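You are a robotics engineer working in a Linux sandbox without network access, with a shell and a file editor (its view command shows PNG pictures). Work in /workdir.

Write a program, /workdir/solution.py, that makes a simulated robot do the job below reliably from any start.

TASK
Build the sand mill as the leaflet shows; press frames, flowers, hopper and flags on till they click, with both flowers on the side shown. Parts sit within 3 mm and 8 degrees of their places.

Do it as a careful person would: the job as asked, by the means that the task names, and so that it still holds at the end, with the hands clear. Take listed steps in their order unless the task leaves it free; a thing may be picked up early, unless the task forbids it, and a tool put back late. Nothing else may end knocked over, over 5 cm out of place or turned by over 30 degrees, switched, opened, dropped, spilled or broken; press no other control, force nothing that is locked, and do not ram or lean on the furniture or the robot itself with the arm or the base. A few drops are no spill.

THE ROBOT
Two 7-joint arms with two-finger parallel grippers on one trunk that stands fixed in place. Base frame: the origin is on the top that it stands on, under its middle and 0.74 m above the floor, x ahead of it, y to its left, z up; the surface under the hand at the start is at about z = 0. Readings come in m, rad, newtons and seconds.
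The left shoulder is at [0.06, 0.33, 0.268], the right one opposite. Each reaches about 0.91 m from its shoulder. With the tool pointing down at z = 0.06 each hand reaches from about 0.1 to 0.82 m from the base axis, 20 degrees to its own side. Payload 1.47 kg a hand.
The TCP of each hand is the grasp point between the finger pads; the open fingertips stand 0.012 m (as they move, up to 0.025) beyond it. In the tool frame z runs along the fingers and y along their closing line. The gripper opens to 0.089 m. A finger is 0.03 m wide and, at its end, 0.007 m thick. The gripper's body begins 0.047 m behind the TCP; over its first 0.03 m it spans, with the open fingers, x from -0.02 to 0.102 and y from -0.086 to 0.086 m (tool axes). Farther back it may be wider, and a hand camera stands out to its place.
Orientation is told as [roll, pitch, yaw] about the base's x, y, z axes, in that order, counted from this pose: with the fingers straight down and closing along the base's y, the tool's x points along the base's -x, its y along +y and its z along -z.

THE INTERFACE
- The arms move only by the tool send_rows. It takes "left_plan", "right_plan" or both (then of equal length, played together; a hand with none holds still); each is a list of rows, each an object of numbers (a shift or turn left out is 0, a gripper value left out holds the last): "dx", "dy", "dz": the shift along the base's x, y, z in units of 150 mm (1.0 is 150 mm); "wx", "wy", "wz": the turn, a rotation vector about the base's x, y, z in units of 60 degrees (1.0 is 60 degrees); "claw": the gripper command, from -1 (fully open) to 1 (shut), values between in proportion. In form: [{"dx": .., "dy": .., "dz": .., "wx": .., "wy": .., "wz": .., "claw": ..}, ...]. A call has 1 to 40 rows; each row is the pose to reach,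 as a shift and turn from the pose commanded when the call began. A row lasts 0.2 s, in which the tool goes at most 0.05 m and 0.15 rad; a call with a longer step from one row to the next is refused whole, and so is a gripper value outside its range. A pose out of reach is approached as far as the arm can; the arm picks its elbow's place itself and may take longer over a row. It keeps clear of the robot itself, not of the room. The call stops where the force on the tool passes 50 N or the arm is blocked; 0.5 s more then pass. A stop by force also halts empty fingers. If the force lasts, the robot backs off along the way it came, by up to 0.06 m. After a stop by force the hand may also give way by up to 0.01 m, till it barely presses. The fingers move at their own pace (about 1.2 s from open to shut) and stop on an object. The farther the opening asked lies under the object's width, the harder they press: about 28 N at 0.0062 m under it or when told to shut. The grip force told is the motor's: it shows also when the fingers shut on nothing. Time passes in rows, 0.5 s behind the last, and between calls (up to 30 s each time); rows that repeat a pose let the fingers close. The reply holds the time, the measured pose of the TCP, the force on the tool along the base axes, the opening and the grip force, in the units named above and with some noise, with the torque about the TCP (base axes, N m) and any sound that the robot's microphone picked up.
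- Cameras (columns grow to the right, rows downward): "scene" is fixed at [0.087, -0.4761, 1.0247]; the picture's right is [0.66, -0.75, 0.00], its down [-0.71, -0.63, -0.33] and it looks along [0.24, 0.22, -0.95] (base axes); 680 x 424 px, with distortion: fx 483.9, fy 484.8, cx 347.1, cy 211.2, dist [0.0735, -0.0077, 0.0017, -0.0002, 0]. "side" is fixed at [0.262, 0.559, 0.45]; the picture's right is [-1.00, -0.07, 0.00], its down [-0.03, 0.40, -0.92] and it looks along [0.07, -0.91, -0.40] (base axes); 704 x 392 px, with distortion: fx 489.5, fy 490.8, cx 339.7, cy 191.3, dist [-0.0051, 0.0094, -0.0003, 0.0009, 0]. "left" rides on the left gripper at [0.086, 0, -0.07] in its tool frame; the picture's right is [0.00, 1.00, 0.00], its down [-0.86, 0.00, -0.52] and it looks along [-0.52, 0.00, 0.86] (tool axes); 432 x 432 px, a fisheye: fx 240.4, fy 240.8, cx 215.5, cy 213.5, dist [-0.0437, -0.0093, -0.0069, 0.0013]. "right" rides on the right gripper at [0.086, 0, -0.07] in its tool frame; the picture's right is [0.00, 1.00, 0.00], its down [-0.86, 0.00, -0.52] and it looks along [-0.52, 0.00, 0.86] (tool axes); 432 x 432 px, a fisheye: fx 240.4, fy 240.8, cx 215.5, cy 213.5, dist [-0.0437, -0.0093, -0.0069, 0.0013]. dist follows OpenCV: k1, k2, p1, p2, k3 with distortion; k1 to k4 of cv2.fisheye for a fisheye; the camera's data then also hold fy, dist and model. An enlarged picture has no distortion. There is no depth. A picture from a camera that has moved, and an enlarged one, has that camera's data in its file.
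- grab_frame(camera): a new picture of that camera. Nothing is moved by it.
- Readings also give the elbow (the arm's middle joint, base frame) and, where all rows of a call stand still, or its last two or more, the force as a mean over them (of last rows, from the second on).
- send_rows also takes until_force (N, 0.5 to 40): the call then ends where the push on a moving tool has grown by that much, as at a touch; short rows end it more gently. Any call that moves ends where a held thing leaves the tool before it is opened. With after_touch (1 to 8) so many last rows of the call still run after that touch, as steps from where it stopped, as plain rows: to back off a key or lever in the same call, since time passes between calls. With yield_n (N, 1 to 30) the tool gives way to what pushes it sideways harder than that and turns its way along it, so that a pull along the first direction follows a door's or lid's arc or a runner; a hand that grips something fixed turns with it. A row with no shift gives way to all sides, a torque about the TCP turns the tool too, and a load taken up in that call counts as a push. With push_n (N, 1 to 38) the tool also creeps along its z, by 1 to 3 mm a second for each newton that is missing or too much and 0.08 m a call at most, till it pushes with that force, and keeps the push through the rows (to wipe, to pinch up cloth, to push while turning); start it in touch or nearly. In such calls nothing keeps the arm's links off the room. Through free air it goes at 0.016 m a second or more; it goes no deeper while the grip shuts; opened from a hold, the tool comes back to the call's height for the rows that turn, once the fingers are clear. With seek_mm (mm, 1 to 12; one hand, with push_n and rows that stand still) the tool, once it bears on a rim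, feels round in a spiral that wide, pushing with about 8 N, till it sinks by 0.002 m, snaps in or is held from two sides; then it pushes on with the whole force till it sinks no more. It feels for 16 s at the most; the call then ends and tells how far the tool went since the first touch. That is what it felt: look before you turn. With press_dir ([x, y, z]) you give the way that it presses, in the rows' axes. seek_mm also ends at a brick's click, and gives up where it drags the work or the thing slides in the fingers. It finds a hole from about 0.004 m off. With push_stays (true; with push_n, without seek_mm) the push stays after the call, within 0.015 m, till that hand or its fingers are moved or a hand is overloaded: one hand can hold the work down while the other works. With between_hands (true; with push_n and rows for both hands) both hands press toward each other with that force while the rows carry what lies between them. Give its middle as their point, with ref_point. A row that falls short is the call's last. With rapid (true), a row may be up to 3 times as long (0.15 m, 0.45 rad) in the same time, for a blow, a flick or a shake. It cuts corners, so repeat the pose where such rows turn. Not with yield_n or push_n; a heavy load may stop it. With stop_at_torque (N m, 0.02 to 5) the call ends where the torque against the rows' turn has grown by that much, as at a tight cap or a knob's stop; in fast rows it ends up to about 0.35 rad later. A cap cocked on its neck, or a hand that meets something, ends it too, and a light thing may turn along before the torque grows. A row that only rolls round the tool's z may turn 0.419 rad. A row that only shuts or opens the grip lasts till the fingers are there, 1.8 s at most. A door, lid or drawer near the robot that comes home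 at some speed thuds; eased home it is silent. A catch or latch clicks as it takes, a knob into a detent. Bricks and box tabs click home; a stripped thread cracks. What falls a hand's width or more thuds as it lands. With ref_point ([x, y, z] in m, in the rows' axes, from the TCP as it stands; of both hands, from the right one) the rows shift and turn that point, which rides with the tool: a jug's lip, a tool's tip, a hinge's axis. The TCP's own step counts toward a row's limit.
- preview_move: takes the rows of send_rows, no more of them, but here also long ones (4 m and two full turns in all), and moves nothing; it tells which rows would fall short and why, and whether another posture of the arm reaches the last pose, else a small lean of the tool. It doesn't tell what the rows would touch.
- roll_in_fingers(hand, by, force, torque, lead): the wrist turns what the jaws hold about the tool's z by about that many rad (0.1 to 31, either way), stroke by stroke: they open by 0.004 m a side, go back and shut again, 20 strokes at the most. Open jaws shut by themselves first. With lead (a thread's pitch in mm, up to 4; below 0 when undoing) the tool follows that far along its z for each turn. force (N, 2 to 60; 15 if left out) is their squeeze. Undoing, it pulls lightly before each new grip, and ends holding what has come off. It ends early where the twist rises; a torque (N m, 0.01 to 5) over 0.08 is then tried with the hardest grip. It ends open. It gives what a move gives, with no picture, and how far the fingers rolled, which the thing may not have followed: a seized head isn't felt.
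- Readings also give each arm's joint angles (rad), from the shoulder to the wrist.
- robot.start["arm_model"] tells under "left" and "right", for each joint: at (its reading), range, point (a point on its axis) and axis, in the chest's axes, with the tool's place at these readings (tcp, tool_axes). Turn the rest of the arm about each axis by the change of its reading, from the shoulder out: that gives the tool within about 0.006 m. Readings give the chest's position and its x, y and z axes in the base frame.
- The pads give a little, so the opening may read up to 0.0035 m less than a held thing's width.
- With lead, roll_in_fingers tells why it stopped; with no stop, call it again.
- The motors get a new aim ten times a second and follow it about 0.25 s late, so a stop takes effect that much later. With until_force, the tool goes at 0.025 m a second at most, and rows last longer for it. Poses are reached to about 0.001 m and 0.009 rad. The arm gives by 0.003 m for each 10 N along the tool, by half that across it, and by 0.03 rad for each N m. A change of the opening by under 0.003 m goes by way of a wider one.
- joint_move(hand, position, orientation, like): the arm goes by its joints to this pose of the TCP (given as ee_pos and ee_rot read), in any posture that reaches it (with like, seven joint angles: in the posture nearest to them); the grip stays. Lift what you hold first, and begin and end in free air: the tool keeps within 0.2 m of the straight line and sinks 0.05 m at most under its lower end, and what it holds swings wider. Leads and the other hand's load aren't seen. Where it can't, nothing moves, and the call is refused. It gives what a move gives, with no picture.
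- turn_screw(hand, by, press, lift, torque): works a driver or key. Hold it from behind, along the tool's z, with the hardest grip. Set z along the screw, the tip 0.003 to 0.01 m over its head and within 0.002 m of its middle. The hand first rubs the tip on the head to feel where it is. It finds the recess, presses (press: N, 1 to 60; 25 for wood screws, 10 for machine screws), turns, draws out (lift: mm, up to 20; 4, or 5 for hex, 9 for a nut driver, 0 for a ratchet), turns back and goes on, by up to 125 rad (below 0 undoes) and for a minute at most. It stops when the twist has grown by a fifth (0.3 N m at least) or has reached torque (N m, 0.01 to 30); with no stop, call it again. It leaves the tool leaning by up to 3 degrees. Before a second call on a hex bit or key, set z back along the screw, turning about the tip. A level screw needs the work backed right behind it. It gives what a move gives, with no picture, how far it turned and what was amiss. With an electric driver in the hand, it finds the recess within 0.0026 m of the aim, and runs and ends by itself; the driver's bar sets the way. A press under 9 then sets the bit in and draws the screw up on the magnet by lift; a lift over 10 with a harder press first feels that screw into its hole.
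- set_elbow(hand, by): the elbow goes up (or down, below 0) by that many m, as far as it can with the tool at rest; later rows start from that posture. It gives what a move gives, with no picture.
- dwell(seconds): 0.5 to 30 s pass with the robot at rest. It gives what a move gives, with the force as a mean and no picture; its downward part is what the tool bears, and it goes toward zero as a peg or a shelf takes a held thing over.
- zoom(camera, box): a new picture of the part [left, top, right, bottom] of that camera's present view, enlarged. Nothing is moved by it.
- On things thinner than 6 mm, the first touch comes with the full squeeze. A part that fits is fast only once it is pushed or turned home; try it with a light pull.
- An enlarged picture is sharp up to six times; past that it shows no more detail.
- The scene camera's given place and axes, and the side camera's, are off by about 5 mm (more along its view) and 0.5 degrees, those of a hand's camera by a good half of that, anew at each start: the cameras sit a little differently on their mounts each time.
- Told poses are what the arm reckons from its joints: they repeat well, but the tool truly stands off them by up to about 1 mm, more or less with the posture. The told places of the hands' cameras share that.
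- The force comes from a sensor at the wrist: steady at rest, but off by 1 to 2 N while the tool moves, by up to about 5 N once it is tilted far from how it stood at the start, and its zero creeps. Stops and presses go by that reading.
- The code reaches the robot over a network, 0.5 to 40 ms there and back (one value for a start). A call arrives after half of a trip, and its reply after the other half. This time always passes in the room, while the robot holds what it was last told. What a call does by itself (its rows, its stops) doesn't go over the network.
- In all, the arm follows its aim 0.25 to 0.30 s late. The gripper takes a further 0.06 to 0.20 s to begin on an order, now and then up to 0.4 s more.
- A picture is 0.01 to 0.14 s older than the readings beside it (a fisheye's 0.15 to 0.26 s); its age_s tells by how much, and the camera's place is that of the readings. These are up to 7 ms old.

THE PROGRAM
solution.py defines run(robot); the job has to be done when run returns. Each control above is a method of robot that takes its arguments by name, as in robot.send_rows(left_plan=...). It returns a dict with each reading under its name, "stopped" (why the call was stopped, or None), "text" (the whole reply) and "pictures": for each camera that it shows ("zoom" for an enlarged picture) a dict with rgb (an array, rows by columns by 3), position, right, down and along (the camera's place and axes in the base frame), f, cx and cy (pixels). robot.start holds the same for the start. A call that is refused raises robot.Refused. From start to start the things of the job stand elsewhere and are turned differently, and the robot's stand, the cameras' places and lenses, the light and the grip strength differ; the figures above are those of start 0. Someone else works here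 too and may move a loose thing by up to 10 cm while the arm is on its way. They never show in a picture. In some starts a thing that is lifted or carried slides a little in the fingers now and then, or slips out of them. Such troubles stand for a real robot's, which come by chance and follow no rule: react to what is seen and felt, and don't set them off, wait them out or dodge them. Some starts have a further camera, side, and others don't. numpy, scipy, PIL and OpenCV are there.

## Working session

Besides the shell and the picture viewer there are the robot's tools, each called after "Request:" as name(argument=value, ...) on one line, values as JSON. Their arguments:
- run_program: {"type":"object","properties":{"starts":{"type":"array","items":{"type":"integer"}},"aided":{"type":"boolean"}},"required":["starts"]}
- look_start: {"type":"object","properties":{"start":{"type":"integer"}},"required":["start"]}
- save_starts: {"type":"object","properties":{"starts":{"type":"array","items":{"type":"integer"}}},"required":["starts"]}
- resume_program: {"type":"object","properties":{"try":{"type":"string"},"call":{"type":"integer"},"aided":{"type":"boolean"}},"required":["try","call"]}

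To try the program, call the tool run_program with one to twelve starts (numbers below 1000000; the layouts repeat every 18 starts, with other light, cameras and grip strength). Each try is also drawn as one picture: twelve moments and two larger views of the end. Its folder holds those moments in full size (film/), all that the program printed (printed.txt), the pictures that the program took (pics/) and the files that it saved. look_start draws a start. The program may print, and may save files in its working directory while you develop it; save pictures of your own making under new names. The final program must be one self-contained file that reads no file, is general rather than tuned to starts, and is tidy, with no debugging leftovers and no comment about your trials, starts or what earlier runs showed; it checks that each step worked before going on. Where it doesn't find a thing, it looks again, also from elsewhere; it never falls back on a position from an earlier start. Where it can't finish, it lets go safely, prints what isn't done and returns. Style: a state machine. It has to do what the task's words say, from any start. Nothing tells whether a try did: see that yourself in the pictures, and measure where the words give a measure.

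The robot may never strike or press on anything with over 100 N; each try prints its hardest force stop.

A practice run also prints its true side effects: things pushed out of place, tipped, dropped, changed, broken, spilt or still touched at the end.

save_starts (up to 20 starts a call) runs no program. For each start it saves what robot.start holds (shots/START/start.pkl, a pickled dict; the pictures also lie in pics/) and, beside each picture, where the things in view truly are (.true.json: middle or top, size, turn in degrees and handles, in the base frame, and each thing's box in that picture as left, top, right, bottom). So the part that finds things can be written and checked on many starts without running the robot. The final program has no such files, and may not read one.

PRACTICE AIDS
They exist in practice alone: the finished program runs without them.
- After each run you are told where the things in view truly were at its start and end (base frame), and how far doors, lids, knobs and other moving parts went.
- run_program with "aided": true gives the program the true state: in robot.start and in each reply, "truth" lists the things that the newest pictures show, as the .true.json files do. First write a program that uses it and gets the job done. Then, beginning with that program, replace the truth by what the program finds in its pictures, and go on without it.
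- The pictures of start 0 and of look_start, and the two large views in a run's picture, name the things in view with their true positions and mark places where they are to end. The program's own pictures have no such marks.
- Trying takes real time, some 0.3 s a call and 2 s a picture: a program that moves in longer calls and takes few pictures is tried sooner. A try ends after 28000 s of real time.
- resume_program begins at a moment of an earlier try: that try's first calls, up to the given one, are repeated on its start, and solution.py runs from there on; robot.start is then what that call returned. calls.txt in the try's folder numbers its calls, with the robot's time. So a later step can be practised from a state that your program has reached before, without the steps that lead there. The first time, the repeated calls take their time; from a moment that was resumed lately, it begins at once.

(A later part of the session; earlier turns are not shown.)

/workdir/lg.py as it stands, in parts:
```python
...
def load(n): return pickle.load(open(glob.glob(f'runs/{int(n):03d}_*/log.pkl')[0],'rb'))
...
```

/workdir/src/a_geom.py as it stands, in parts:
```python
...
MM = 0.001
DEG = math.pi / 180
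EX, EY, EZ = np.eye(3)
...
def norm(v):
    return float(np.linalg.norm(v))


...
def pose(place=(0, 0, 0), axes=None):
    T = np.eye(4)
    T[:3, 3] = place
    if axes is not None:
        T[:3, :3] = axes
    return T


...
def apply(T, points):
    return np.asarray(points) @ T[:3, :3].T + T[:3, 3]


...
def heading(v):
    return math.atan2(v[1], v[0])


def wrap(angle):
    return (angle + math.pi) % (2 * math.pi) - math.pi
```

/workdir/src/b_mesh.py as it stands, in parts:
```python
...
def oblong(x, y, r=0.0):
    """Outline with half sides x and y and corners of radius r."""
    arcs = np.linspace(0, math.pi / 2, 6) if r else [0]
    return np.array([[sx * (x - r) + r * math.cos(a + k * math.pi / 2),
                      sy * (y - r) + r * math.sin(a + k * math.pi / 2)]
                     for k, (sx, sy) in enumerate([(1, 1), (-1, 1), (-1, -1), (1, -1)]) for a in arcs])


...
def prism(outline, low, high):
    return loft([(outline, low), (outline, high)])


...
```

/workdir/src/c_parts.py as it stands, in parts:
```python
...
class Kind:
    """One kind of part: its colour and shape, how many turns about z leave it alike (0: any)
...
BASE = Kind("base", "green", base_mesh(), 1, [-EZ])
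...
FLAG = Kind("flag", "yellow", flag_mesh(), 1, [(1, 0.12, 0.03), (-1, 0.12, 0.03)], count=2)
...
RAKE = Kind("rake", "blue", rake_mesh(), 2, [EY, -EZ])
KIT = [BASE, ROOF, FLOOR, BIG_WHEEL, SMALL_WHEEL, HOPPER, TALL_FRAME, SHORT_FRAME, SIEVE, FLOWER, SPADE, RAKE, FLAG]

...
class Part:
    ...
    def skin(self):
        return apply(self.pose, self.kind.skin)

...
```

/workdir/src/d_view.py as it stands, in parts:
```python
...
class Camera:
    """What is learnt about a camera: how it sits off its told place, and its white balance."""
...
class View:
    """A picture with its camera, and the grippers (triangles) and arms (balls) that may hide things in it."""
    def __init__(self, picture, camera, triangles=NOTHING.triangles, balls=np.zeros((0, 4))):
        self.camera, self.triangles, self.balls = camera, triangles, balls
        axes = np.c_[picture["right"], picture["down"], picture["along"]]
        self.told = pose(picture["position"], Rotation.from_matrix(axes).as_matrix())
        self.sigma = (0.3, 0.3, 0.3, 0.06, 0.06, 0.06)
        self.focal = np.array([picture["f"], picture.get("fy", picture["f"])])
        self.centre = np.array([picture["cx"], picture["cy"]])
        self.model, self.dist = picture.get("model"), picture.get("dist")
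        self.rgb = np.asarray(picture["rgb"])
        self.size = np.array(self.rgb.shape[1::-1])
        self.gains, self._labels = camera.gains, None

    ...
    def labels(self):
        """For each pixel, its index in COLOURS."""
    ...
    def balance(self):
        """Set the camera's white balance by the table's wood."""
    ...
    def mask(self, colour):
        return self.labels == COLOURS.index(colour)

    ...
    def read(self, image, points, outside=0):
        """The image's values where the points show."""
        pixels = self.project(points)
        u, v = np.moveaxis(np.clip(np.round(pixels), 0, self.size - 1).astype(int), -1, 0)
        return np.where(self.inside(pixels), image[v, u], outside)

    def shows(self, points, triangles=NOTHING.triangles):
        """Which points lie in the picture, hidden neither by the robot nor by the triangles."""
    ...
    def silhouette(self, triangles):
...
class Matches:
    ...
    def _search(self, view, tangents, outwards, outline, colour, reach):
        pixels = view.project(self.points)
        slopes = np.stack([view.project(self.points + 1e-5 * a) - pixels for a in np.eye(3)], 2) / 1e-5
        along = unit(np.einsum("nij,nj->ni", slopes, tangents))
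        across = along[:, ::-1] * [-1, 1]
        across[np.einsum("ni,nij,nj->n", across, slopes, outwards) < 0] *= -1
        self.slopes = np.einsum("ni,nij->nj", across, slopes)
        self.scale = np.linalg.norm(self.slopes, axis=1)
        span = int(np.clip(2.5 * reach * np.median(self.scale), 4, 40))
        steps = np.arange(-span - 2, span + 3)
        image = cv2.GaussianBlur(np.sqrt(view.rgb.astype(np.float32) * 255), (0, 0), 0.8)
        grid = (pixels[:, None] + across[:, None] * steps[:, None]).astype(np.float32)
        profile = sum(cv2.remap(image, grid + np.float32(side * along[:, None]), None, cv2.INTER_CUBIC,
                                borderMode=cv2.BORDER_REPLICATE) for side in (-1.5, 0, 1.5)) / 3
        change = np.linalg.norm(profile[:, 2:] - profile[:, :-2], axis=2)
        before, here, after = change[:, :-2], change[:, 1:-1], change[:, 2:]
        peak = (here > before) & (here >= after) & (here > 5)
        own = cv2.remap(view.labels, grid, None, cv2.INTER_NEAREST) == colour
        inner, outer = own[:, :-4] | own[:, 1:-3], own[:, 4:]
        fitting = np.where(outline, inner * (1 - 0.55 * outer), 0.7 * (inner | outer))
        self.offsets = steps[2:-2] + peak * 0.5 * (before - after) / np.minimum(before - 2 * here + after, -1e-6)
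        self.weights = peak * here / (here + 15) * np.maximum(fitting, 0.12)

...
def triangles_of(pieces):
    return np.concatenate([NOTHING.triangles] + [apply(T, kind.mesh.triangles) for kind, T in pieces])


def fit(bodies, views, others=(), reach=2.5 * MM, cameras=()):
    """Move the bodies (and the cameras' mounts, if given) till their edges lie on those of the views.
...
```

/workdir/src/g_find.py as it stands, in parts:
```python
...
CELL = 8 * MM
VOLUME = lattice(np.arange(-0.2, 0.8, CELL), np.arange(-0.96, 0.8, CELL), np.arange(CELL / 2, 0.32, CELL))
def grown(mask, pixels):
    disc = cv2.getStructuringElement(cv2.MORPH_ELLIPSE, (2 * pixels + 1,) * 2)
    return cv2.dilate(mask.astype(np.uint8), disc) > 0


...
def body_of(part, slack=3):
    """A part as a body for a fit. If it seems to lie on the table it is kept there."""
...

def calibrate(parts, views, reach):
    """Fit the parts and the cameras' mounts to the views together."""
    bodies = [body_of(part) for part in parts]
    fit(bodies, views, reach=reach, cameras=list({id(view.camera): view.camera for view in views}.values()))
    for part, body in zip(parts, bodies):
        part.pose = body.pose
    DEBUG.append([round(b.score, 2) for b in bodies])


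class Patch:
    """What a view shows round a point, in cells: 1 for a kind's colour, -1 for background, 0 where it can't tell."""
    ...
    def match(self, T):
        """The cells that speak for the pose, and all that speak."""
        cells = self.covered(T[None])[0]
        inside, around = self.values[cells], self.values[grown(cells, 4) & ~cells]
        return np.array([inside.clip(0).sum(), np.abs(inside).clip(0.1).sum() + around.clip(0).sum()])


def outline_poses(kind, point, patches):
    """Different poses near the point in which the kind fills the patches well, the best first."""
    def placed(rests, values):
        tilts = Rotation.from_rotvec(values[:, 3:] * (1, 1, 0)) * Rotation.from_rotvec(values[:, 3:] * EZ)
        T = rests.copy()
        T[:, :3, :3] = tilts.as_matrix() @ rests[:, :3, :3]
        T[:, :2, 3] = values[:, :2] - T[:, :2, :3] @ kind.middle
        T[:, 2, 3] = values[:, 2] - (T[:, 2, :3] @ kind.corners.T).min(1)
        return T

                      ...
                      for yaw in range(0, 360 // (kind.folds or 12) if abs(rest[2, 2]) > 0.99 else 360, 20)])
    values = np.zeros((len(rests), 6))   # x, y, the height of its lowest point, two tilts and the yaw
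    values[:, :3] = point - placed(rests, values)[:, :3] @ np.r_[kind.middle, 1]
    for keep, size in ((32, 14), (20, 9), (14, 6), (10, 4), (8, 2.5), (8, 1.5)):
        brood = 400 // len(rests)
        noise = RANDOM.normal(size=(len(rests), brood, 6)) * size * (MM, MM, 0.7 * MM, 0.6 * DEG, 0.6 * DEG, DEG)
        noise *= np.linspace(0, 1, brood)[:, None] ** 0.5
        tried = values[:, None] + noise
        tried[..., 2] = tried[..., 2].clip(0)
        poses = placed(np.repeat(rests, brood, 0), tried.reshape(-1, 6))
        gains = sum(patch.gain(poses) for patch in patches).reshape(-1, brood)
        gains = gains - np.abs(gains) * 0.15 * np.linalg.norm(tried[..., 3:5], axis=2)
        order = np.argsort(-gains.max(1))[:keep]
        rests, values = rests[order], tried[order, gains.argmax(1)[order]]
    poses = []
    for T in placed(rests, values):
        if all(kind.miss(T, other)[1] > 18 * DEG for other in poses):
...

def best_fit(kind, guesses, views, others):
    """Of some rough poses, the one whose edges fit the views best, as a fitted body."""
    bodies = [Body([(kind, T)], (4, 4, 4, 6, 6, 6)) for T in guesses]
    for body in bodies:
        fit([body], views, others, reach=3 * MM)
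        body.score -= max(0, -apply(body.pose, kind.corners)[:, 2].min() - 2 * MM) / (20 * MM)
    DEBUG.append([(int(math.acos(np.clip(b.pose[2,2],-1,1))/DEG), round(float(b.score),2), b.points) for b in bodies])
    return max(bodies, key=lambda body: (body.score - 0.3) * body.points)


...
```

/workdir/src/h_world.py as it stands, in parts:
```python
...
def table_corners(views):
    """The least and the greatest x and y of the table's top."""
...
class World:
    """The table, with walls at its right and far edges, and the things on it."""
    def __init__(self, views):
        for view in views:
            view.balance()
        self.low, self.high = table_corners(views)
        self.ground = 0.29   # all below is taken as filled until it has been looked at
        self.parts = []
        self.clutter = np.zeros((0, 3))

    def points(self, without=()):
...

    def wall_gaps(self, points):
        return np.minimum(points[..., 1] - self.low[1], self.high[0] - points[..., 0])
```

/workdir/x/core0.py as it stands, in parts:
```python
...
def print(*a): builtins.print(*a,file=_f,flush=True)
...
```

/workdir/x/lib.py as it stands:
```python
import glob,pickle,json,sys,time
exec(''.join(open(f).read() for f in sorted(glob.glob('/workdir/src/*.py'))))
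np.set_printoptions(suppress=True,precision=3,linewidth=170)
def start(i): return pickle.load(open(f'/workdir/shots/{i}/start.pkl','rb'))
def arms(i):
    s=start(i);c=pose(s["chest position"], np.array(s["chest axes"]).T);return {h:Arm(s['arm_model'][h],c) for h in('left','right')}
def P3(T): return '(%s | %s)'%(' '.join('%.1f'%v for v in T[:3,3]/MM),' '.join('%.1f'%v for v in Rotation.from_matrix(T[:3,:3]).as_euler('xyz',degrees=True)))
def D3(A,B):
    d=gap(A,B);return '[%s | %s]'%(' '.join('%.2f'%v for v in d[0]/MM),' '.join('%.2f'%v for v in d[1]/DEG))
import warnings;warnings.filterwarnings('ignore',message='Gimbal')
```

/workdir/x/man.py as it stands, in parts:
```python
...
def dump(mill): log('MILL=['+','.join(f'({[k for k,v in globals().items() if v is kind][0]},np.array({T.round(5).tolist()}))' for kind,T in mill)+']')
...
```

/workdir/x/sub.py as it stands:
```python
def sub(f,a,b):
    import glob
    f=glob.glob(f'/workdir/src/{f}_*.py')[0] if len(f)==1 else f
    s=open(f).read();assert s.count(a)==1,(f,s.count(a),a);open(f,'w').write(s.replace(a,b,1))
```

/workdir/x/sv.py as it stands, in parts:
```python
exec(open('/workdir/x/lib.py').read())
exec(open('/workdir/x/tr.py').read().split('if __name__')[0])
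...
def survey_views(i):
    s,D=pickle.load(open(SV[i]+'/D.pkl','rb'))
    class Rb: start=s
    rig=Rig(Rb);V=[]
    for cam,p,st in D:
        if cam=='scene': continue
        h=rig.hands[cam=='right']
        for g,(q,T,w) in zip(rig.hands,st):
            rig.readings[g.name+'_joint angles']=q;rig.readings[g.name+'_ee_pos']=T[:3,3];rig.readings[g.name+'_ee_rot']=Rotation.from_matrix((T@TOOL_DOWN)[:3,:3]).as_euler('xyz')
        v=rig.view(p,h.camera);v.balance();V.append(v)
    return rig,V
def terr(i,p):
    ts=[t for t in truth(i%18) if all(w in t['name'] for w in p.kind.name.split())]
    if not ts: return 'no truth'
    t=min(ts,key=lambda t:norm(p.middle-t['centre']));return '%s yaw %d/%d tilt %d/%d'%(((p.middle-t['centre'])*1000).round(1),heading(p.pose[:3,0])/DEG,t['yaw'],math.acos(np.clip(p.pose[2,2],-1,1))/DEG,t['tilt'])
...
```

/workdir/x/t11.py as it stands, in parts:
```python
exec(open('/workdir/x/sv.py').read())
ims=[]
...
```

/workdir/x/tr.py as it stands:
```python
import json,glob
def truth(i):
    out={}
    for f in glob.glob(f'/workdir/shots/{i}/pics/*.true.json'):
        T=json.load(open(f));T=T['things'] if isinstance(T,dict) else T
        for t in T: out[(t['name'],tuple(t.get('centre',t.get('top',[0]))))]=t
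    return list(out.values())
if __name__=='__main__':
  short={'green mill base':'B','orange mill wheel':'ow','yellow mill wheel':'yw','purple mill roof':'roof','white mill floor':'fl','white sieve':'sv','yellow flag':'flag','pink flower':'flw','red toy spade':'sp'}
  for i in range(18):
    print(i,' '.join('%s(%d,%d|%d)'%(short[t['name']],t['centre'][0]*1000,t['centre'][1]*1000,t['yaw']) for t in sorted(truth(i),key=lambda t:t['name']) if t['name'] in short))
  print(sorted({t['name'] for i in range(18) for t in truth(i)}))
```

View /workdir/m0.png

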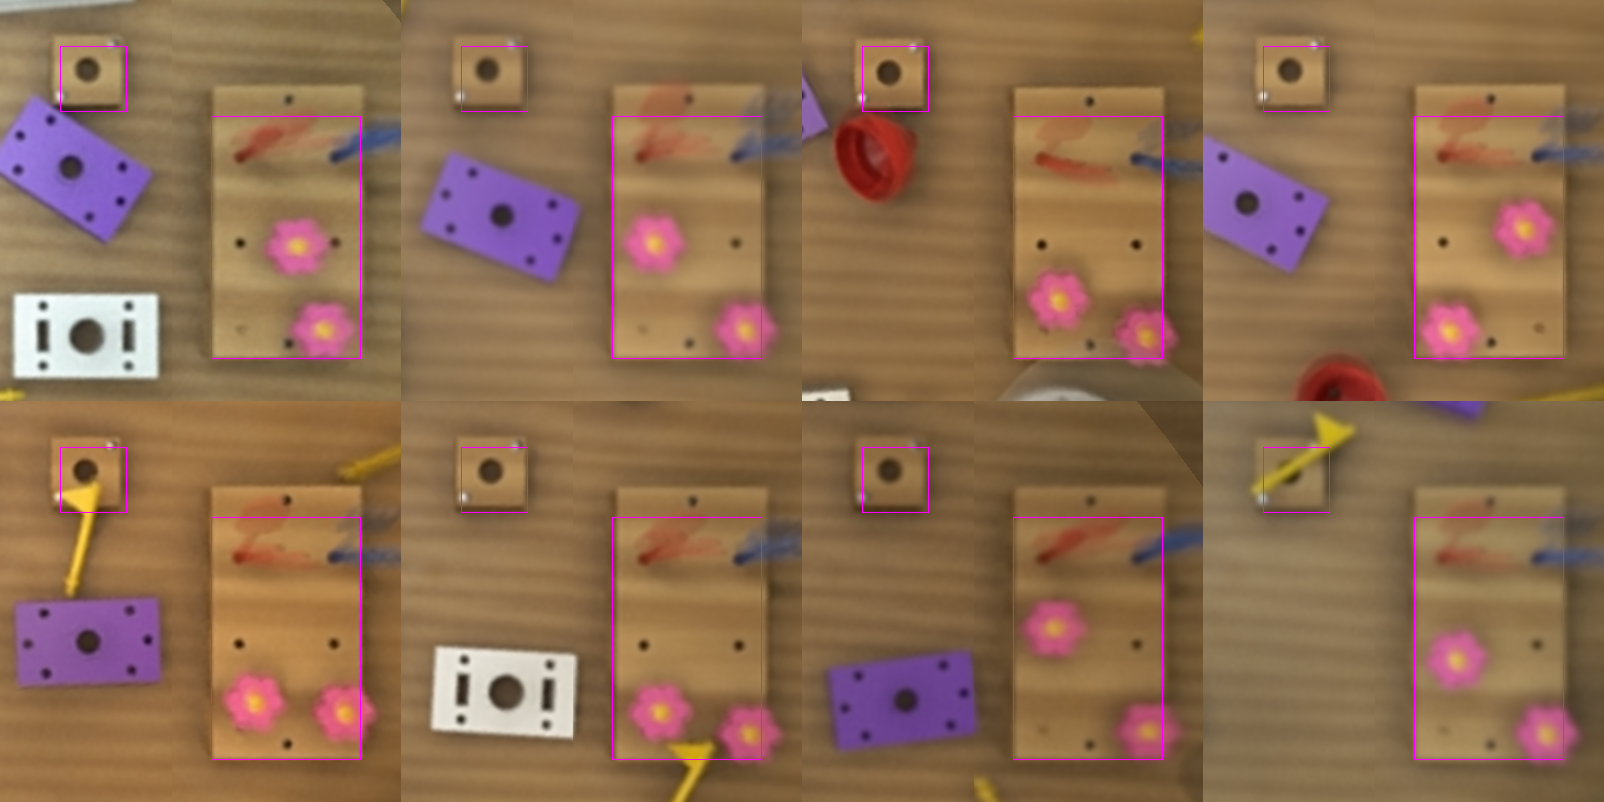

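```bash
cd /workdir && python3 - <<'EOF'
exec(open('/workdir/x/sub.py').read())
sub('c','''KIT = [BASE''','''RACK = Kind("rack", "wood", prism(oblong(36, 98), 0, 16), 2, [-EZ])
STAND = Kind("stand", "wood", prism(oblong(95, 52) - (45, 0), 0, 22) + prism(oblong(24, 24) + (60, 139), 0, 14), 1, [-EZ])
KIT = [BASE''')
s=open('src/g_find.py').read()
s=s[:s.index('def best_fit')]+'''def best_fit(kind, guesses, views, others, slack=4):
    """Of some rough poses, the one whose edges fit the views best, as a fitted body."""
    def merit(body):
        sunk = max(0, -apply(body.pose, kind.corners)[:, 2].min() - 2 * MM)
        upside_down = body.pose[2, 2] < -0.9
        return (body.score - 0.3 - sunk / (20 * MM) - 0.08 * upside_down) * body.points

    bodies = [body_of(Part(kind, T), slack) for T in guesses]
    for body in bodies:
        fit([body], views, others, reach=3 * MM)
    DEBUG.append([(int(math.acos(np.clip(b.pose[2,2],-1,1))/DEG), round(float(b.score),2), b.points) for b in bodies])
    return max(bodies, key=merit)


def near(parts, point, distance=0.08):
    return [part.piece for part in parts if norm(part.middle - point) < part.kind.radius + distance]


class Finder:
    """Finds parts in some wide views of a still scene. What has been found no longer counts as evidence."""

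    def __init__(self, views, close_views=lambda points: []):
        self.views, self.close_views = views, close_views
        self.found = []
        self.taken = [np.zeros(view.labels.shape, bool) for view in views]
        indices = [np.arange(view.labels.size, dtype=np.int32).reshape(view.labels.shape) for view in views]
        self.pixels = [view.read(image, VOLUME) for view, image in zip(views, indices)]
        self.bare = self.count(~grown(~view.mask("wood"), 2) for view in views)

    def count(self, masks):
        """For each cell of the volume, in how many of the views' masks it shows."""
        return sum(mask.ravel()[pixels].astype(np.int8) for mask, pixels in zip(masks, self.pixels))

    def note(self, part):
        self.found.append(part)
        for view, taken in zip(self.views, self.taken):
            taken |= grown(view.silhouette(triangles_of([part.piece])), 2)

    def seeds(self, kind):
        """Points where the views agree on a patch of the kind's colour, the likeliest first."""
        votes = self.count(grown(view.mask(kind.colour) & ~self.alike(view, kind), 2) for view in self.views)
        votes = (2 * votes - 2 - 5 * self.bare).clip(0).astype(np.float32)
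        plan = votes.max(2)
        blobs = ndimage.gaussian_filter(plan, 0.45 * kind.radius / CELL)
        blobs -= 1.6 * ndimage.gaussian_filter(plan, 1.3 * kind.radius / CELL)
        peaks = np.argwhere((blobs == ndimage.maximum_filter(blobs, 5)) & (blobs > 0.04))
        for i, j in sorted(peaks, key=lambda peak: -blobs[tuple(peak)])[:8]:
            window = np.s_[max(0, i - 3):i + 4, max(0, j - 3):j + 4]
            yield np.average(VOLUME[window].reshape(-1, 3), 0, votes[window].ravel() ** 4 + 1e-6)

    def alike(self, view, kind):
        """Where the view shows parts found so far that may pass for that kind's colour."""
        colours = {"red": ("red", "pink", "orange"), "yellow": ("yellow", "pink")}.get(kind.colour, [kind.colour])
        return grown(view.silhouette(triangles_of(p.piece for p in self.found if p.kind.colour in colours)), 2)

    def evidence(self, kind, point):
        """The views that show most of the kind's colour round the point, and their patches."""
        patches = {}
        for view, taken in zip(self.views, self.taken):
            own, wood = view.mask(kind.colour) & ~self.alike(view, kind), view.mask("wood")
            fringe = grown(own, 1) & ~own
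            background = np.where(wood | view.mask("other"), 1.0, 0.15) * ~(own | fringe | taken)
            patches[view] = Patch(view, own + 0.5 * (fringe & ~wood) - background, point, kind)
        amounts = {view: patch.values[24:-24, 24:-24].clip(0).sum() for view, patch in patches.items()}
        views = sorted(filter(amounts.get, patches), key=lambda view: -amounts[view] / norm(view.eye - point) ** 3)[:4]
        return views, [patches[view] for view in views]

    def confirms(self, part):
        return outline_match(self.evidence(part.kind, part.middle)[1], part.pose) > 0.5

    def find(self, kind):
        """One more part of that kind, or None."""
        candidates = []
        for point in self.seeds(kind):
            views, patches = self.evidence(kind, point)
            if len(views) >= 2:
                guesses = outline_poses(kind, point, patches)
                candidates.append((outline_match(patches, guesses[0]), guesses, views, patches, point))
                if candidates[-1][0] > 0.85:
                    break
        for match, guesses, views, patches, point in sorted(candidates, key=lambda candidate: -candidate[0])[:3]:
            if match > 0.45:
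                close = self.close_views(apply(guesses[0], kind.corners))
                body = best_fit(kind, guesses, close + views[:4 - len(close)], near(self.found, point))
                DEBUG.append((round(float(match), 2), round(float(outline_match(patches, body.pose)), 2)))
                if body.score > 0.45 and body.score + outline_match(patches, body.pose) > 1.1:
                    self.note(Part(kind, body.pose))
                    return self.found[-1]
        return None

    def clutter(self, overview, low, high):
        """Points on the hull of all else that stands on the table between two corners."""
        filled = (self.bare == 0) & (self.count(self.taken) == 0) & (sum(pixels > 0 for pixels in self.pixels) > 0)
        filled &= ~overview.read(~grown(~overview.mask("wood"), 6), VOLUME).astype(bool)
        filled &= ((VOLUME[..., :2] > low) & (VOLUME[..., :2] < high)).all(-1)
        filled[..., 0] = ndimage.binary_opening(filled[..., 0], np.ones((3, 3)))
        for k in range(1, filled.shape[2]):
            filled[..., k] &= grown(filled[..., k - 1], 1 - k % 2)
        return VOLUME[filled & ~ndimage.binary_erosion(filled, border_value=1)]


DEBUG = []
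'''
s=s.replace('''def outline_poses(''','''def outline_match(patches, T):
    """How well the pose explains the patches, from 0 to 1."""
    support, total = sum((patch.match(T) for patch in patches), np.array([0, 1]))
    return support / total


def outline_poses(''')
open('src/g_find.py','w').write(s)
sub('x/sv.py','''        if cam=='scene': continue''','''        if cam=='scene': rig.ov=View(p,Camera());rig.ov.balance();continue''')
sub('d','''        image = cv2.GaussianBlur(np.sqrt(view.rgb.astype(np.float32) * 255), (0, 0), 0.8)
''','')
sub('d','cv2.remap(image, grid + ','cv2.remap(view.smooth, grid + ')
sub('d','''        self.size = np''','''        self.smooth = cv2.GaussianBlur(np.sqrt(self.rgb.astype(np.float32) * 255), (0, 0), 0.8)
        self.size = np''')
EOF
cat > x/t9.py <<'EOF'
exec(open('/workdir/x/sv.py').read())
for i in map(int,sys.argv[1:]):
    rig,V=survey_views(i);t=time.time();b=Finder(V).find(BASE);calibrate([b],V,8*MM);F=Finder(V);F.note(b);msg={}
    for k in KIT[1:]:
        for n in range(k.count):
            DEBUG.clear();p=F.find(k);msg[p]=list(DEBUG)
            if not p: print('  MISSING',i,k.name,DEBUG)
    e0=[P3(h.camera.error) for h in rig.hands];calibrate(F.found,V,2*MM)
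    E=[]
    for p,s in zip(F.found,DEBUG[-1]):
        ts=[x for x in truth(i%18) if all(w in x['name'] for w in p.kind.name.split())]
        if ts:
            x=min(ts,key=lambda t:norm(p.middle-t['centre']));E.append((p.middle-x['centre'])*1000)
            if norm(E[-1])>4 or abs(math.acos(np.clip(p.pose[2,2],-1,1))/DEG-x['tilt'])>6 or (p.kind in(FLAG,BASE) and abs(wrap(heading(p.pose[:3,2 if p.kind is FLAG else 0])-(x['yaw']+90*(p.kind is FLAG))*DEG))>.2): print('  ',i,p.kind.name,s,terr(i,p),round(heading(p.pose[:3,2])/DEG),msg.get(p))
    print(i,round(time.time()-t),'median err',np.median(E,0).round(1),np.median(np.abs(E),0).round(1),e0,[P3(h.camera.error) for h in rig.hands],flush=True)
    low,high=table_corners(V);C=F.clutter(rig.ov,(0.16,low[1]+.03),high-.03)
    pickle.dump(([(p.kind.name,p.pose) for p in F.found],C,low,high),open(f'x/w{i%18}.pkl','wb'))
EOF
export OMP_NUM_THREADS=1 OPENBLAS_NUM_THREADS=1; (python3 x/t9.py 0 5 10 19 20 21 > a.txt 2>&1 & python3 x/t9.py 25 26 30 31 32 33 > b.txt 2>&1; wait); cat a.txt b.txt | cut -c1-260
```

```text
   0 flower 0.66 [ 1.9 -1.6  3.3] yaw 98/-84 tilt 9/0 -165 [[(176, 0.73, 807), (30, 0.67, 875), (17, 0.7, 877)], (0.8, 0.78)]
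   0 spade 0.65 [-0.2 -0.3  5.1] yaw 94/-90 tilt 2/0 117 [[(3, 0.69, 695), (2, 0.47, 692), (1, 0.68, 708)], (0.81, 0.73)]
   0 rake 0.58 [-1.1  1.4 14.2] yaw 90/-90 tilt 8/0 122 [[(6, 0.55, 1147), (12, 0.45, 1100), (9, 0.58, 1117)], (0.74, 0.66)]
   0 flag 0.76 [ 0.1 -0.6  3.4] yaw -6/-8 tilt 77/76 64 [[(75, 0.76, 633), (83, 0.73, 596), (97, 0.61, 573)], (0.63, 0.6)]
   0 flag 0.75 [ 0.7 -0.2  3.4] yaw 15/18 tilt 88/89 95 [[(88, 0.73, 668), (86, 0.6, 659), (96, 0.56, 665)], (0.58, 0.62)]
0 27 median err [ 0.1 -0.3  2.7] [0.3 0.6 2.7] ['(0.8 -0.1 0.3 | -0.1 0.0 -0.2)', '(-0.2 2.4 -4.4 | -0.1 -0.1 -0.0)'] ['(1.3 0.9 -2.2 | -0.1 -0.0 -0.2)', '(0.6 2.4 -6.8 | -0.2 -0.1 -0.2)']
  MISSING 5 rake [[(77, 0.36, 244), (98, 0.23, 371), (66, 0.3, 324)], (0.64, 0.43), [(86, 0.26, 209), (84, 0.26, 86), (97, 0.4, 142)], (0.52, 0.47)]
   5 flower 0.69 [ 0.8 -2.4  1. ] yaw 90/-91 tilt 12/0 171 [[(20, 0.69, 868), (24, 0.68, 874), (177, 0.72, 810)], (0.77, 0.74)]
   5 flag 0.72 [0.6 0.2 1.7] yaw 27/37 tilt 93/92 147 [[(92, 0.74, 697), (90, 0.61, 718), (91, 0.56, 532)], (0.65, 0.63)]
   5 flag 0.67 [-10.3   6.8  -8. ] yaw 160/-40 tilt 92/92 -130 [[(95, 0.65, 600), (94, 0.67, 632), (85, 0.64, 604)], (0.61, 0.55)]
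5 39 median err [0.4 0.2 0.9] [0.7 1.2 0.9] ['(-1.7 0.3 -6.2 | -0.0 -0.0 0.2)', '(2.3 0.8 -2.2 | 0.1 0.2 -0.1)'] ['(-2.2 1.6 -8.0 | 0.1 0.1 0.1)', '(3.3 1.8 -3.1 | 0.1 -0.0 -0.0)']
  MISSING 10 rake [[(84, 0.39, 812), (93, 0.37, 793), (102, 0.34, 797)], (0.66, 0.65), [(99, 0.23, 556), (90, 0.34, 555), (15, 0.33, 467)], (0.51, 0.44), [(96, 0.37, 467), (76, 0.35, 450), (24, 0.44, 389)], (0.46, 0.49)]
   10 flag 0.64 [-0.7  2.4 -4. ] yaw -147/-135 tilt 91/92 137 [[(92, 0.75, 508), (82, 0.59, 624), (93, 0.61, 633)], (0.66, 0.67)]
   10 flag 0.79 [-0.8 -1.7  1. ] yaw -82/-85 tilt 93/92 24 [[(92, 0.8, 699), (87, 0.7, 653), (95, 0.62, 692)], (0.57, 0.6)]
10 35 median err [-0.8  0.2  0.2] [0.8 1.4 0.4] ['(1.9 2.6 0.3 | -0.3 0.2 0.1)', '(0.9 2.1 -1.9 | -0.4 0.0 -0.3)'] ['(1.7 3.4 -0.3 | -0.2 0.2 0.1)', '(1.8 2.2 -3.9 | -0.5 -0.1 -0.2)']
  MISSING 19 rake [[(84, 0.29, 337), (102, 0.29, 309), (88, 0.24, 26)], (0.56, 0.47), [(2, 0.56, 1125), (9, 0.44, 1151), (12, 0.34, 1173)], (0.49, 0.46)]
  MISSING 19 flag [[(95, 0.48, 546), (74, 0.55, 453), (100, 0.47, 539)], (0.58, 0.37), [(85, 0.33, 612), (88, 0.3, 667), (90, 0.31, 580)], (0.57, 0.5), [(81, 0.29, 235), (92, 0.29, 228), (97, 0.27, 243)], (0.57, 0.33)]
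   19 flag 0.79 [-1.1 -0.4  1. ] yaw -14/-32 tilt 90/92 78 [[(89, 0.79, 700), (91, 0.58, 696), (91, 0.62, 688)], (0.63, 0.61)]
19 34 median err [-0.2 -0.7  0.3] [0.3 1.  0.7] ['(-0.6 0.9 1.8 | -0.2 0.1 -0.1)', '(2.7 3.0 -4.6 | -0.1 0.0 -0.0)'] ['(0.5 1.0 0.7 | -0.2 0.0 -0.2)', '(3.6 2.8 -5.7 | -0.2 -0.1 -0.1)']
  MISSING 20 rake [[(82, 0.38, 607), (107, 0.4, 577), (84, 0.4, 752)], (0.7, 0.61)]
   20 teal frame 0.63 [ 0.6  3.4 -0. ] yaw 179/-90 tilt 6/0 -104 [[(6, 0.66, 1158), (6, 0.67, 1145), (5, 0.5, 1210)], (0.78, 0.77)]
   20 flag 0.78 [-0.5 -0.7  2.9] yaw 1/-8 tilt 91/92 102 [[(87, 0.8, 608), (95, 0.59, 598), (94, 0.56, 590)], (0.64, 0.64)]
   20 flag 0.75 [ 1.3 -2.1  0.1] yaw 9/18 tilt 91/92 89 [[(88, 0.76, 692), (80, 0.57, 683), (95, 0.55, 710)], (0.65, 0.68)]
20 40 median err [ 0.  -0.8  0.1] [0.3 0.9 0.8] ['(-0.7 0.8 -4.3 | -0.1 0.1 0.3)', '(-0.9 3.1 -1.2 | -0.1 -0.2 0.0)'] ['(-0.5 0.8 -4.9 | -0.0 0.1 0.3)', '(-2.6 4.9 -2.4 | 0.0 -0.0 0.2)']
  MISSING 21 rake [[(92, 0.4, 559), (81, 0.4, 698), (94, 0.39, 656)], (0.64, 0.61), [(95, 0.27, 444), (83, 0.37, 453), (90, 0.32, 444)], (0.57, 0.49), [(5, 0.46, 376), (6, 0.43, 371), (72, 0.44, 381)], (0.5, 0.44)]
   21 teal frame 0.62 [1.1 4.2 0.6] yaw 0/-90 tilt 6/0 -105 [[(5, 0.69, 1115), (5, 0.69, 1119), (1, 0.54, 1134)], (0.8, 0.78)]
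   21 flag 0.78 [0.7 0.1 1.7] yaw -93/-98 tilt 92/92 12 [[(90, 0.76, 661), (92, 0.64, 648), (90, 0.59, 659)], (0.58, 0.55)]
   21 flag 0.73 [-1.2  1.1  4.8] yaw -13/-20 tilt 83/79 56 [[(99, 0.44, 260), (76, 0.61, 274), (73, 0.56, 283)], (0.56, 0.42), [(91, 0.34, 396), (91, 0.35, 456), (86, 0.38, 443)], (0.55, 0.49), [(91, 0.7, 653), (79, 0.65, 668), (107, 0.63, 537)], (0.53, 0.58)]
21 40 median err [0.5 0.9 0.9] [0.6 1.1 0.9] ['(0.9 1.1 -2.3 | -0.0 0.1 -0.2)', '(4.6 3.0 -2.5 | -0.1 0.3 -0.2)'] ['(1.9 3.0 -3.8 | 0.1 -0.0 -0.2)', '(3.5 4.3 -4.5 | -0.0 0.4 -0.2)']
  MISSING 25 rake [[(90, 0.32, 324), (87, 0.39, 356), (91, 0.47, 282)], (0.59, 0.51)]
   25 floor 0.52 [226.8 798.7  45.8] yaw -90/172 tilt 81/0 -4 [[(85, 0.42, 1488), (96, 0.47, 1469), (81, 0.52, 1671)], (0.79, 0.69)]
   25 spade 0.63 [ 0.  -1.5 -3.9] yaw 91/-90 tilt 0/0 98 [[(0, 0.65, 660), (1, 0.66, 695), (6, 0.45, 701)], (0.67, 0.69)]
   25 flag 0.76 [ 0.7 -2.1  0.7] yaw -109/-137 tilt 93/92 -68 [[(93, 0.79, 697), (86, 0.59, 679), (86, 0.63, 682)], (0.68, 0.72)]
   25 flag 0.56 [-195.7  874.6   20.2] yaw -44/-39 tilt 109/76 94 [[(108, 0.55, 311), (72, 0.55, 285), (96, 0.56, 261)], (0.61, 0.56)]
25 28 median err [-0.2  0.6  0.1] [0.3 1.5 0.8] ['(0.4 2.1 -5.8 | -0.2 0.1 0.1)', '(1.5 0.9 -4.3 | -0.1 0.1 -0.1)'] ['(1.1 4.0 -7.5 | 0.0 0.1 -0.1)', '(0.7 0.9 -4.1 | -0.1 0.2 0.1)']
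   26 flower 0.73 [-0.9 -3.1  4. ] yaw 30/-90 tilt 3/0 -98 [[(176, 0.74, 813), (12, 0.71, 875), (3, 0.73, 875)], (0.8, 0.79)]
   26 flower 0.67 [-1.1 -3.2  3.1] yaw 34/-85 tilt 0/0 -87 [[(28, 0.7, 876), (20, 0.71, 877), (2, 0.71, 877)], (0.78, 0.75)]
   26 spade 0.59 [-0.4 -2.2  5.4] yaw 91/-90 tilt 2/0 108 [[(3, 0.64, 677), (3, 0.46, 676), (13, 0.4, 652)], (0.59, 0.64)]
   26 rake 0.55 [ 0.4 -7.4 -3.2] yaw 106/-90 tilt 7/0 -102 [[(2, 0.62, 1114), (3, 0.53, 1113), (22, 0.33, 1184)], (0.63, 0.65)]
   26 flag 0.75 [-1.4 -2.   2.8] yaw -151/-164 tilt 94/92 -95 [[(93, 0.74, 698), (99, 0.76, 711), (87, 0.56, 673)], (0.63, 0.62)]
   26 flag 0.71 [-1.7 -2.   3.5] yaw -62/-37 tilt 78/69 -24 [[(86, 0.71, 683), (90, 0.62, 636), (84, 0.62, 587)], (0.58, 0.57)]
26 36 median err [-0.1 -1.3  0.8] [0.8 1.3 1.7] ['(1.8 0.4 4.7 | -0.1 -0.0 0.3)', '(1.9 2.5 -4.6 | 0.0 -0.1 0.2)'] ['(4.1 1.5 3.1 | -0.1 -0.3 0.4)', '(2.9 4.4 -6.0 | 0.1 -0.1 0.1)']
   30 flower 0.69 [-1.  -2.1  1.1] yaw -99/-98 tilt 7/0 -16 [[(175, 0.73, 808), (14, 0.7, 873), (31, 0.69, 870)], (0.82, 0.78)]
   30 rake 0.53 [ 1.  -6.9 -7.2] yaw 107/-90 tilt 9/0 -95 [[(1, 0.6, 1092), (8, 0.55, 1130), (7, 0.48, 1096)], (0.64, 0.59)]
   30 flag 0.75 [-0.9 -0.1  3. ] yaw 80/92 tilt 92/92 -158 [[(93, 0.78, 727), (89, 0.63, 707)], (0.67, 0.66)]
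   30 flag 0.73 [-0.7  0.5  4.6] yaw -49/84 tilt 95/92 -166 [[(99, 0.77, 679), (87, 0.58, 686), (101, 0.63, 699)], (0.61, 0.67)]
30 42 median err [ 0.1 -0.   1. ] [0.7 0.6 1.2] ['(2.5 1.4 -1.4 | -0.1 0.7 -0.2)', '(0.8 2.2 -4.1 | -0.0 -0.0 -0.1)'] ['(1.4 2.5 -2.8 | -0.0 0.7 -0.0)', '(1.3 1.5 -5.3 | -0.2 -0.0 -0.4)']
  MISSING 31 sieve [[(121, 0.43, 676), (105, 0.42, 663)], (0.65, 0.62), [(104, 0.38, 659), (124, 0.38, 638), (129, 0.25, 580)], (0.65, 0.63), [(122, 0.36, 675), (104, 0.39, 663)], (0.64, 0.61)]
  MISSING 31 rake [[(14, 0.54, 1067), (2, 0.46, 1009), (13, 0.48, 1054)], (0.77, 0.42)]
   31 roof 0.83 [-0.2 -0.6  0. ] yaw -82/-83 tilt 179/0 -105 [[(0, 0.7, 1581), (178, 0.84, 1352), (176, 0.84, 1415)], (0.91, 0.96)]
   31 spade 0.62 [-0.5 -0.4  7.2] yaw 93/-90 tilt 4/0 119 [[(6, 0.67, 697), (3, 0.58, 659), (4, 0.49, 700)], (0.68, 0.68)]
   31 flag 0.75 [-0.4 -0.9  4.4] yaw 40/101 tilt 94/92 -148 [[(94, 0.76, 719), (91, 0.64, 710), (95, 0.63, 688)], (0.62, 0.6)]
   31 flag 0.78 [-1.   0.5  3.6] yaw 107/100 tilt 91/92 -151 [[(92, 0.78, 716), (87, 0.62, 717), (95, 0.64, 698)], (0.58, 0.64)]
31 37 median err [-0.3 -0.3  2.6] [0.4 0.5 2.6] ['(1.9 1.7 2.4 | 0.1 0.1 -0.2)', '(1.4 2.4 -9.0 | 0.2 0.2 -0.1)'] ['(0.9 4.5 0.1 | 0.3 0.2 -0.2)', '(2.0 3.5 -11.1 | 0.2 0.2 -0.2)']
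  MISSING 32 rake [[(88, 0.34, 600), (83, 0.43, 576), (76, 0.34, 702)], (0.69, 0.6), [(9, 0.54, 1142), (1, 0.56, 1134), (6, 0.48, 1067)], (0.6, 0.53), [(5, 0.37, 371), (1, 0.35, 350), (82, 0.37, 287)], (0.51, 0.47)]
   32 teal frame 0.61 [-0.1  4.6  2. ] yaw 179/-90 tilt 7/0 -103 [[(7, 0.66, 1146), (4, 0.46, 1214), (6, 0.59, 1217)], (0.81, 0.79)]
   32 sieve 0.52 [-86.9 517.1  59.6] yaw -71/63 tilt 106/0 18 [[(107, 0.52, 669), (111, 0.52, 675)], (0.74, 0.73)]
   32 flag 0.6 [-0.6 -2.2  1.4] yaw -97/-105 tilt 98/102 35 [[(82, 0.36, 457), (95, 0.23, 410), (98, 0.35, 467)], (0.59, 0.49), [(93, 0.81, 395), (87, 0.56, 434), (81, 0.52, 637)], (0.59, 0.59)]
32 38 median err [-0.5  0.2  1.4] [0.6 1.5 1.4] ['(1.2 0.8 -5.5 | -0.1 0.0 0.1)', '(1.6 1.4 -4.7 | -0.1 0.0 0.1)'] ['(2.1 0.7 -8.7 | -0.2 -0.0 -0.0)', '(2.0 1.9 -6.8 | -0.2 -0.0 0.1)']
   33 yellow wheel 0.65 [ 0.8 10.2  0.6] yaw -6/174 tilt 89/90 84 [[(86, 0.69, 1336), (90, 0.6, 1327), (137, 0.44, 1294)], (0.9, 0.88)]
   33 sieve 0.49 [-93.  630.4  50.9] yaw 68/63 tilt 116/0 161 [[(118, 0.56, 547), (101, 0.55, 549)], (0.72, 0.71)]
   33 rake 0.44 [-0.8 -1.3  6.3] yaw 86/-90 tilt 6/0 121 [[(6, 0.5, 1147), (6, 0.39, 1115), (94, 0.29, 1183)], (0.73, 0.7)]
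   33 flag 0.75 [-0.8 -1.4  2.1] yaw -100/-130 tilt 94/92 -61 [[(95, 0.77, 714), (100, 0.61, 689), (83, 0.62, 664)], (0.66, 0.66)]
33 39 median err [-0.2 -0.6  0.5] [0.6 1.4 0.5] ['(0.2 0.9 -1.3 | -0.1 0.1 0.3)', '(2.2 2.2 -1.7 | -0.1 0.3 -0.0)'] ['(0.7 1.5 -3.3 | -0.1 0.1 0.3)', '(1.7 2.9 -2.1 | -0.1 0.3 -0.1)']
```

```bash
cd /workdir && python3 - <<'EOF'
exec(open('/workdir/x/sub.py').read())
sub('g','self.values[grown(cells, 4) & ~cells]','self.values[grown(cells, 5) & ~grown(cells, 1)]')
sub('g','''def outline_poses(kind, point, patches):
    """Different poses near the point in which the kind fills the patches well, the best first."""''','''def outline_poses(kind, point, patches, support):
    """Different poses near the point, on something up to that high, that fill the patches well; the best first."""''')
sub('g','tried[..., 2].clip(0)','tried[..., 2].clip(0, support)')
sub('g','''                guesses = outline_poses(kind, point, patches)''','''                under = [part.skin[np.linalg.norm(part.skin - point, axis=1) < kind.radius, 2] for part in self.found]
                guesses = outline_poses(kind, point, patches, max(np.concatenate([[24 * MM], *under])))''')
sub('g','''        votes = self.count(grown(view.mask(kind.colour) & ~self.alike(view, kind), 2) for view in self.views)
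        votes = (2 * votes - 2 - 5 * self.bare).clip(0).astype(np.float32)''','''        votes = self.count(grown(self.own(view, kind), 2) for view in self.views)
        votes = (2 * votes - 2 - 5 * self.bare).clip(0).astype(np.float32) * self.region''')
sub('g','''        blobs -= 1.6 * ndimage.gaussian_filter(plan, 1.3 * kind.radius / CELL)''','''        blobs -= 1.3 * ndimage.gaussian_filter(plan, 0.9 * kind.radius / CELL)''')
sub('g','''    def alike(self, view, kind):
        """Where the view shows parts found so far that may pass for that kind's colour."""
        colours = {"red": ("red", "pink", "orange"), "yellow": ("yellow", "pink")}.get(kind.colour, [kind.colour])
        return grown(view.silhouette(triangles_of(p.piece for p in self.found if p.kind.colour in colours)), 2)
''','''    def own(self, view, kind):
        """Where the view shows that kind's colour, other than as a fringe or on parts found so far."""
        alike = {"red": ("red", "pink", "orange"), "yellow": ("yellow", "pink")}.get(kind.colour, [kind.colour])
        known = grown(view.silhouette(triangles_of(p.piece for p in self.found if p.kind.colour in alike)), 2)
        return ndimage.binary_opening(view.mask(kind.colour), np.ones((2, 2))) & ~known
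''')
sub('g','view.mask(kind.colour) & ~self.alike(view, kind), view.mask("wood")','self.own(view, kind), view.mask("wood")')
sub('g','''    def __init__(self, views, close_views=lambda points: []):
        self.views, self.close_views = views, close_views''','''    def __init__(self, views, region, close_views=lambda points: []):
        self.views, self.region, self.close_views = views, region, close_views''')
sub('g','''def calibrate(parts, views, reach):
    """Fit the parts and the cameras' mounts to the views together."""
    bodies = [body_of(part) for part in parts]
    fit(bodies, views, reach=reach, cameras=list({id(view.camera): view.camera for view in views}.values()))
    for part, body in zip(parts, bodies):
        part.pose = body.pose
    DEBUG.append([round(b.score, 2) for b in bodies])


''','')
sub('h','''    def wall_gaps(''','''    def region(self, feet):
        """The cells of the volume where parts may be."""
        region = VOLUME[..., 2] < 0.11
        for part in self.mill:
            region |= np.linalg.norm(VOLUME - part.middle, axis=-1) < 0.1
        for foot in feet:
            region &= np.linalg.norm(VOLUME[..., :2] - foot[:2], axis=-1) > 0.07
        return region & ((VOLUME[..., :2] > self.low) & (VOLUME[..., :2] < (self.high[0], 0.55))).all(-1)

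    def wall_gaps(''')
sub('h','''        self.parts = []
''','''        self.parts = []
        self.mill = []   # the base, and the parts that are on it
''')
sub('x/t9.py','b=Finder(V).find(BASE);calibrate([b],V,8*MM);F=Finder(V);F.note(b)','W=World(V);reg=W.region([h.arm.shoulder for h in rig.hands]);b=Finder(V,reg).find(BASE);bb=body_of(b);fit([bb],V,reach=8*MM,cameras=[h.camera for h in rig.hands]);b.pose=bb.pose;F=Finder(V,reg);F.note(b)')
sub('x/t9.py',';calibrate(F.found,V,2*MM)',';DEBUG.append([0]*30)')
sub('x/t9.py',"norm(E[-1])>4 or abs(math.acos(np.clip(p.pose[2,2],-1,1))/DEG-x['tilt'])>6 or (p.kind in(FLAG,BASE) and abs(wrap(heading(p.pose[:3,2 if p.kind is FLAG else 0])-(x['yaw']+90*(p.kind is FLAG))*DEG))>.2)","norm(E[-1])>7 or abs(math.acos(np.clip(p.pose[2,2],-1,1))/DEG-x['tilt'])>35")
sub('x/t9.py',",e0,[P3(h.camera.error) for h in rig.hands]","")
EOF
export OMP_NUM_THREADS=1 OPENBLAS_NUM_THREADS=1; (python3 x/t9.py 0 5 10 19 20 21 > a.txt 2>&1 & python3 x/t9.py 25 26 30 31 32 33 > b.txt 2>&1; wait); cat a.txt b.txt | cut -c1-260
cat > x/t12.py <<'EOF'
exec(open('/workdir/x/lib.py').read())
K={k.name:k for k in KIT};ims=[]
for f in sorted(glob.glob('x/w*.pkl')):
    parts,C,low,high=pickle.load(open(f,'rb'));im=np.zeros((250,440),np.uint8)
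    for P in [C]+[apply(T,K[n].skin) for n,T in parts]:
        P=P[np.argsort(P[:,2])];u=((.8-P[:,0])/.004).astype(int).clip(0,248);v=((.8-P[:,1])/.004).astype(int).clip(0,438)
        for a in(0,1):
            for b in(0,1): im[u+a,v+b]=30+P[:,2]*700
    im=cv2.applyColorMap(im,cv2.COLORMAP_TURBO);cv2.rectangle(im,(int((.8-low[1])/.004),int((.8-low[0])/.004)),(int((.8-high[1])/.004),int((.8-high[0])/.004)),(255,255,255));cv2.putText(im,f,(5,240),0,.5,(255,255,255));ims.append(im)
cv2.imwrite('m0.png',np.concatenate([np.concatenate(ims[k:k+4],1) for k in(0,4,8)]))
EOF
python3 x/t12.py
```

```text
  MISSING 0 rake [[(8, 0.53, 1051), (12, 0.59, 1117), (9, 0.37, 1222)], (0.77, 0.51), [(25, 0.26, 867), (8, 0.28, 708), (21, 0.25, 720)], (0.55, 0.38)]
   0 spade 0 [-0.6  0.6  7.2] yaw 93/-90 tilt 4/0 120 [[(4, 0.7, 694), (5, 0.67, 692), (5, 0.69, 681)], (0.83, 0.77)]
0 24 median err [0.1 0.1 0.9] [0.4 0.4 1. ]
  MISSING 5 rake [[(74, 0.3, 325), (103, 0.38, 166), (88, 0.31, 274)], (0.62, 0.53), [(6, 0.56, 1132), (19, 0.41, 1136), (7, 0.4, 1177)], (0.56, 0.54)]
   5 roof 0 [-0.6  0.2  1.6] yaw -111/68 tilt 179/0 -95 [[(179, 0.84, 1415), (1, 0.69, 1639)], (0.95, 0.97)]
   5 flag 0 [-9.2  7.5 -6.4] yaw 155/-40 tilt 92/92 -130 [[(96, 0.65, 603), (92, 0.67, 631), (89, 0.62, 576)], (0.8, 0.76)]
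5 20 median err [-0.3  0.3  1.1] [0.5 0.6 1.4]
   10 flag 0 [-1.6  3.   6.9] yaw -111/-85 tilt 92/92 25 [[(106, 0.78, 677), (92, 0.79, 713), (94, 0.62, 698)], (0.84, 0.93)]
10 18 median err [-0.9 -0.1  0.5] [0.9 0.8 0.9]
  MISSING 19 rake [[(74, 0.28, 336), (91, 0.28, 196), (93, 0.27, 204)], (0.71, 0.64), [(88, 0.25, 332), (93, 0.52, 8), (91, 0.21, 107)], (0.63, 0.54), [(9, 0.57, 1116), (20, 0.38, 1083), (10, 0.4, 1116)], (0.55, 0.46)]
19 22 median err [-0.3 -0.4  0.9] [0.4 0.4 1.4]
20 23 median err [ 0.2 -0.8  0.4] [0.5 1.1 0.9]
   21 orange wheel 0 [-0.4 10.5  0.9] yaw 5/-174 tilt 89/90 96 [[(89, 0.61, 1335), (93, 0.66, 1370), (128, 0.42, 1345)], (0.8, 0.8)]
21 19 median err [0.3 0.7 1.1] [0.4 0.7 1.1]
25 23 median err [-0.2  0.1  1.6] [0.4 0.7 1.7]
   26 rake 0 [-1.9 -0.6  9.4] yaw 89/-90 tilt 6/0 119 [[(1, 0.62, 1105), (6, 0.62, 1140), (2, 0.47, 1133)], (0.66, 0.69)]
   26 flag 0 [ 0.3 -1.4  8.8] yaw -70/-164 tilt 101/92 -98 [[(101, 0.76, 706), (93, 0.56, 686), (87, 0.6, 644)], (0.94, 0.95)]
26 18 median err [-0.3 -0.9  1.7] [1.  0.9 1.7]
   30 spade 0 [-1.4  0.   8.1] yaw 91/-90 tilt 3/0 117 [[(3, 0.66, 709), (34, 0.52, 628), (3, 0.65, 704)], (0.67, 0.66)]
   30 rake 0 [-2.   0.3  7.2] yaw 93/-90 tilt 4/0 128 [[(4, 0.59, 1115), (11, 0.5, 1155), (12, 0.35, 1102)], (0.59, 0.62)]
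   30 flag 0 [ 0.4  6.6 12.3] yaw 37/92 tilt 97/92 -156 [[(97, 0.77, 729), (94, 0.62, 688), (90, 0.63, 706)], (0.85, 0.94)]
30 17 median err [0.4 0.4 0.3] [0.8 0.6 1.4]
  MISSING 31 rake [[(11, 0.51, 1073), (2, 0.44, 980), (5, 0.43, 1068)], (0.84, 0.59)]
   31 yellow wheel 0 [ 1.3 10.7  0.8] yaw -4/176 tilt 89/90 86 [[(94, 0.73, 1332), (89, 0.64, 1353), (137, 0.48, 1279)], (0.97, 0.93)]
   31 spade 0 [-1.4  1.1  9. ] yaw 93/-90 tilt 5/0 119 [[(5, 0.64, 695), (19, 0.53, 655), (8, 0.41, 675)], (0.75, 0.69)]
31 21 median err [0.1 0.1 1.2] [0.7 0.8 1.2]
  MISSING 32 rake [[(2, 0.53, 1134), (3, 0.54, 1151), (25, 0.44, 1147)], (0.57, 0.48), [(7, 0.49, 1054), (2, 0.53, 1136), (5, 0.47, 1154)], (0.45, 0.47)]
32 28 median err [-0.4  0.3  1.1] [0.4 0.6 1.1]
   33 rake 0 [-2.6  1.4 16.5] yaw 92/-90 tilt 8/0 136 [[(8, 0.48, 1115), (1, 0.36, 1067), (5, 0.44, 1147)], (0.88, 0.7)]
33 22 median err [-0.1 -0.   2.6] [0.6 0.9 3. ]
```

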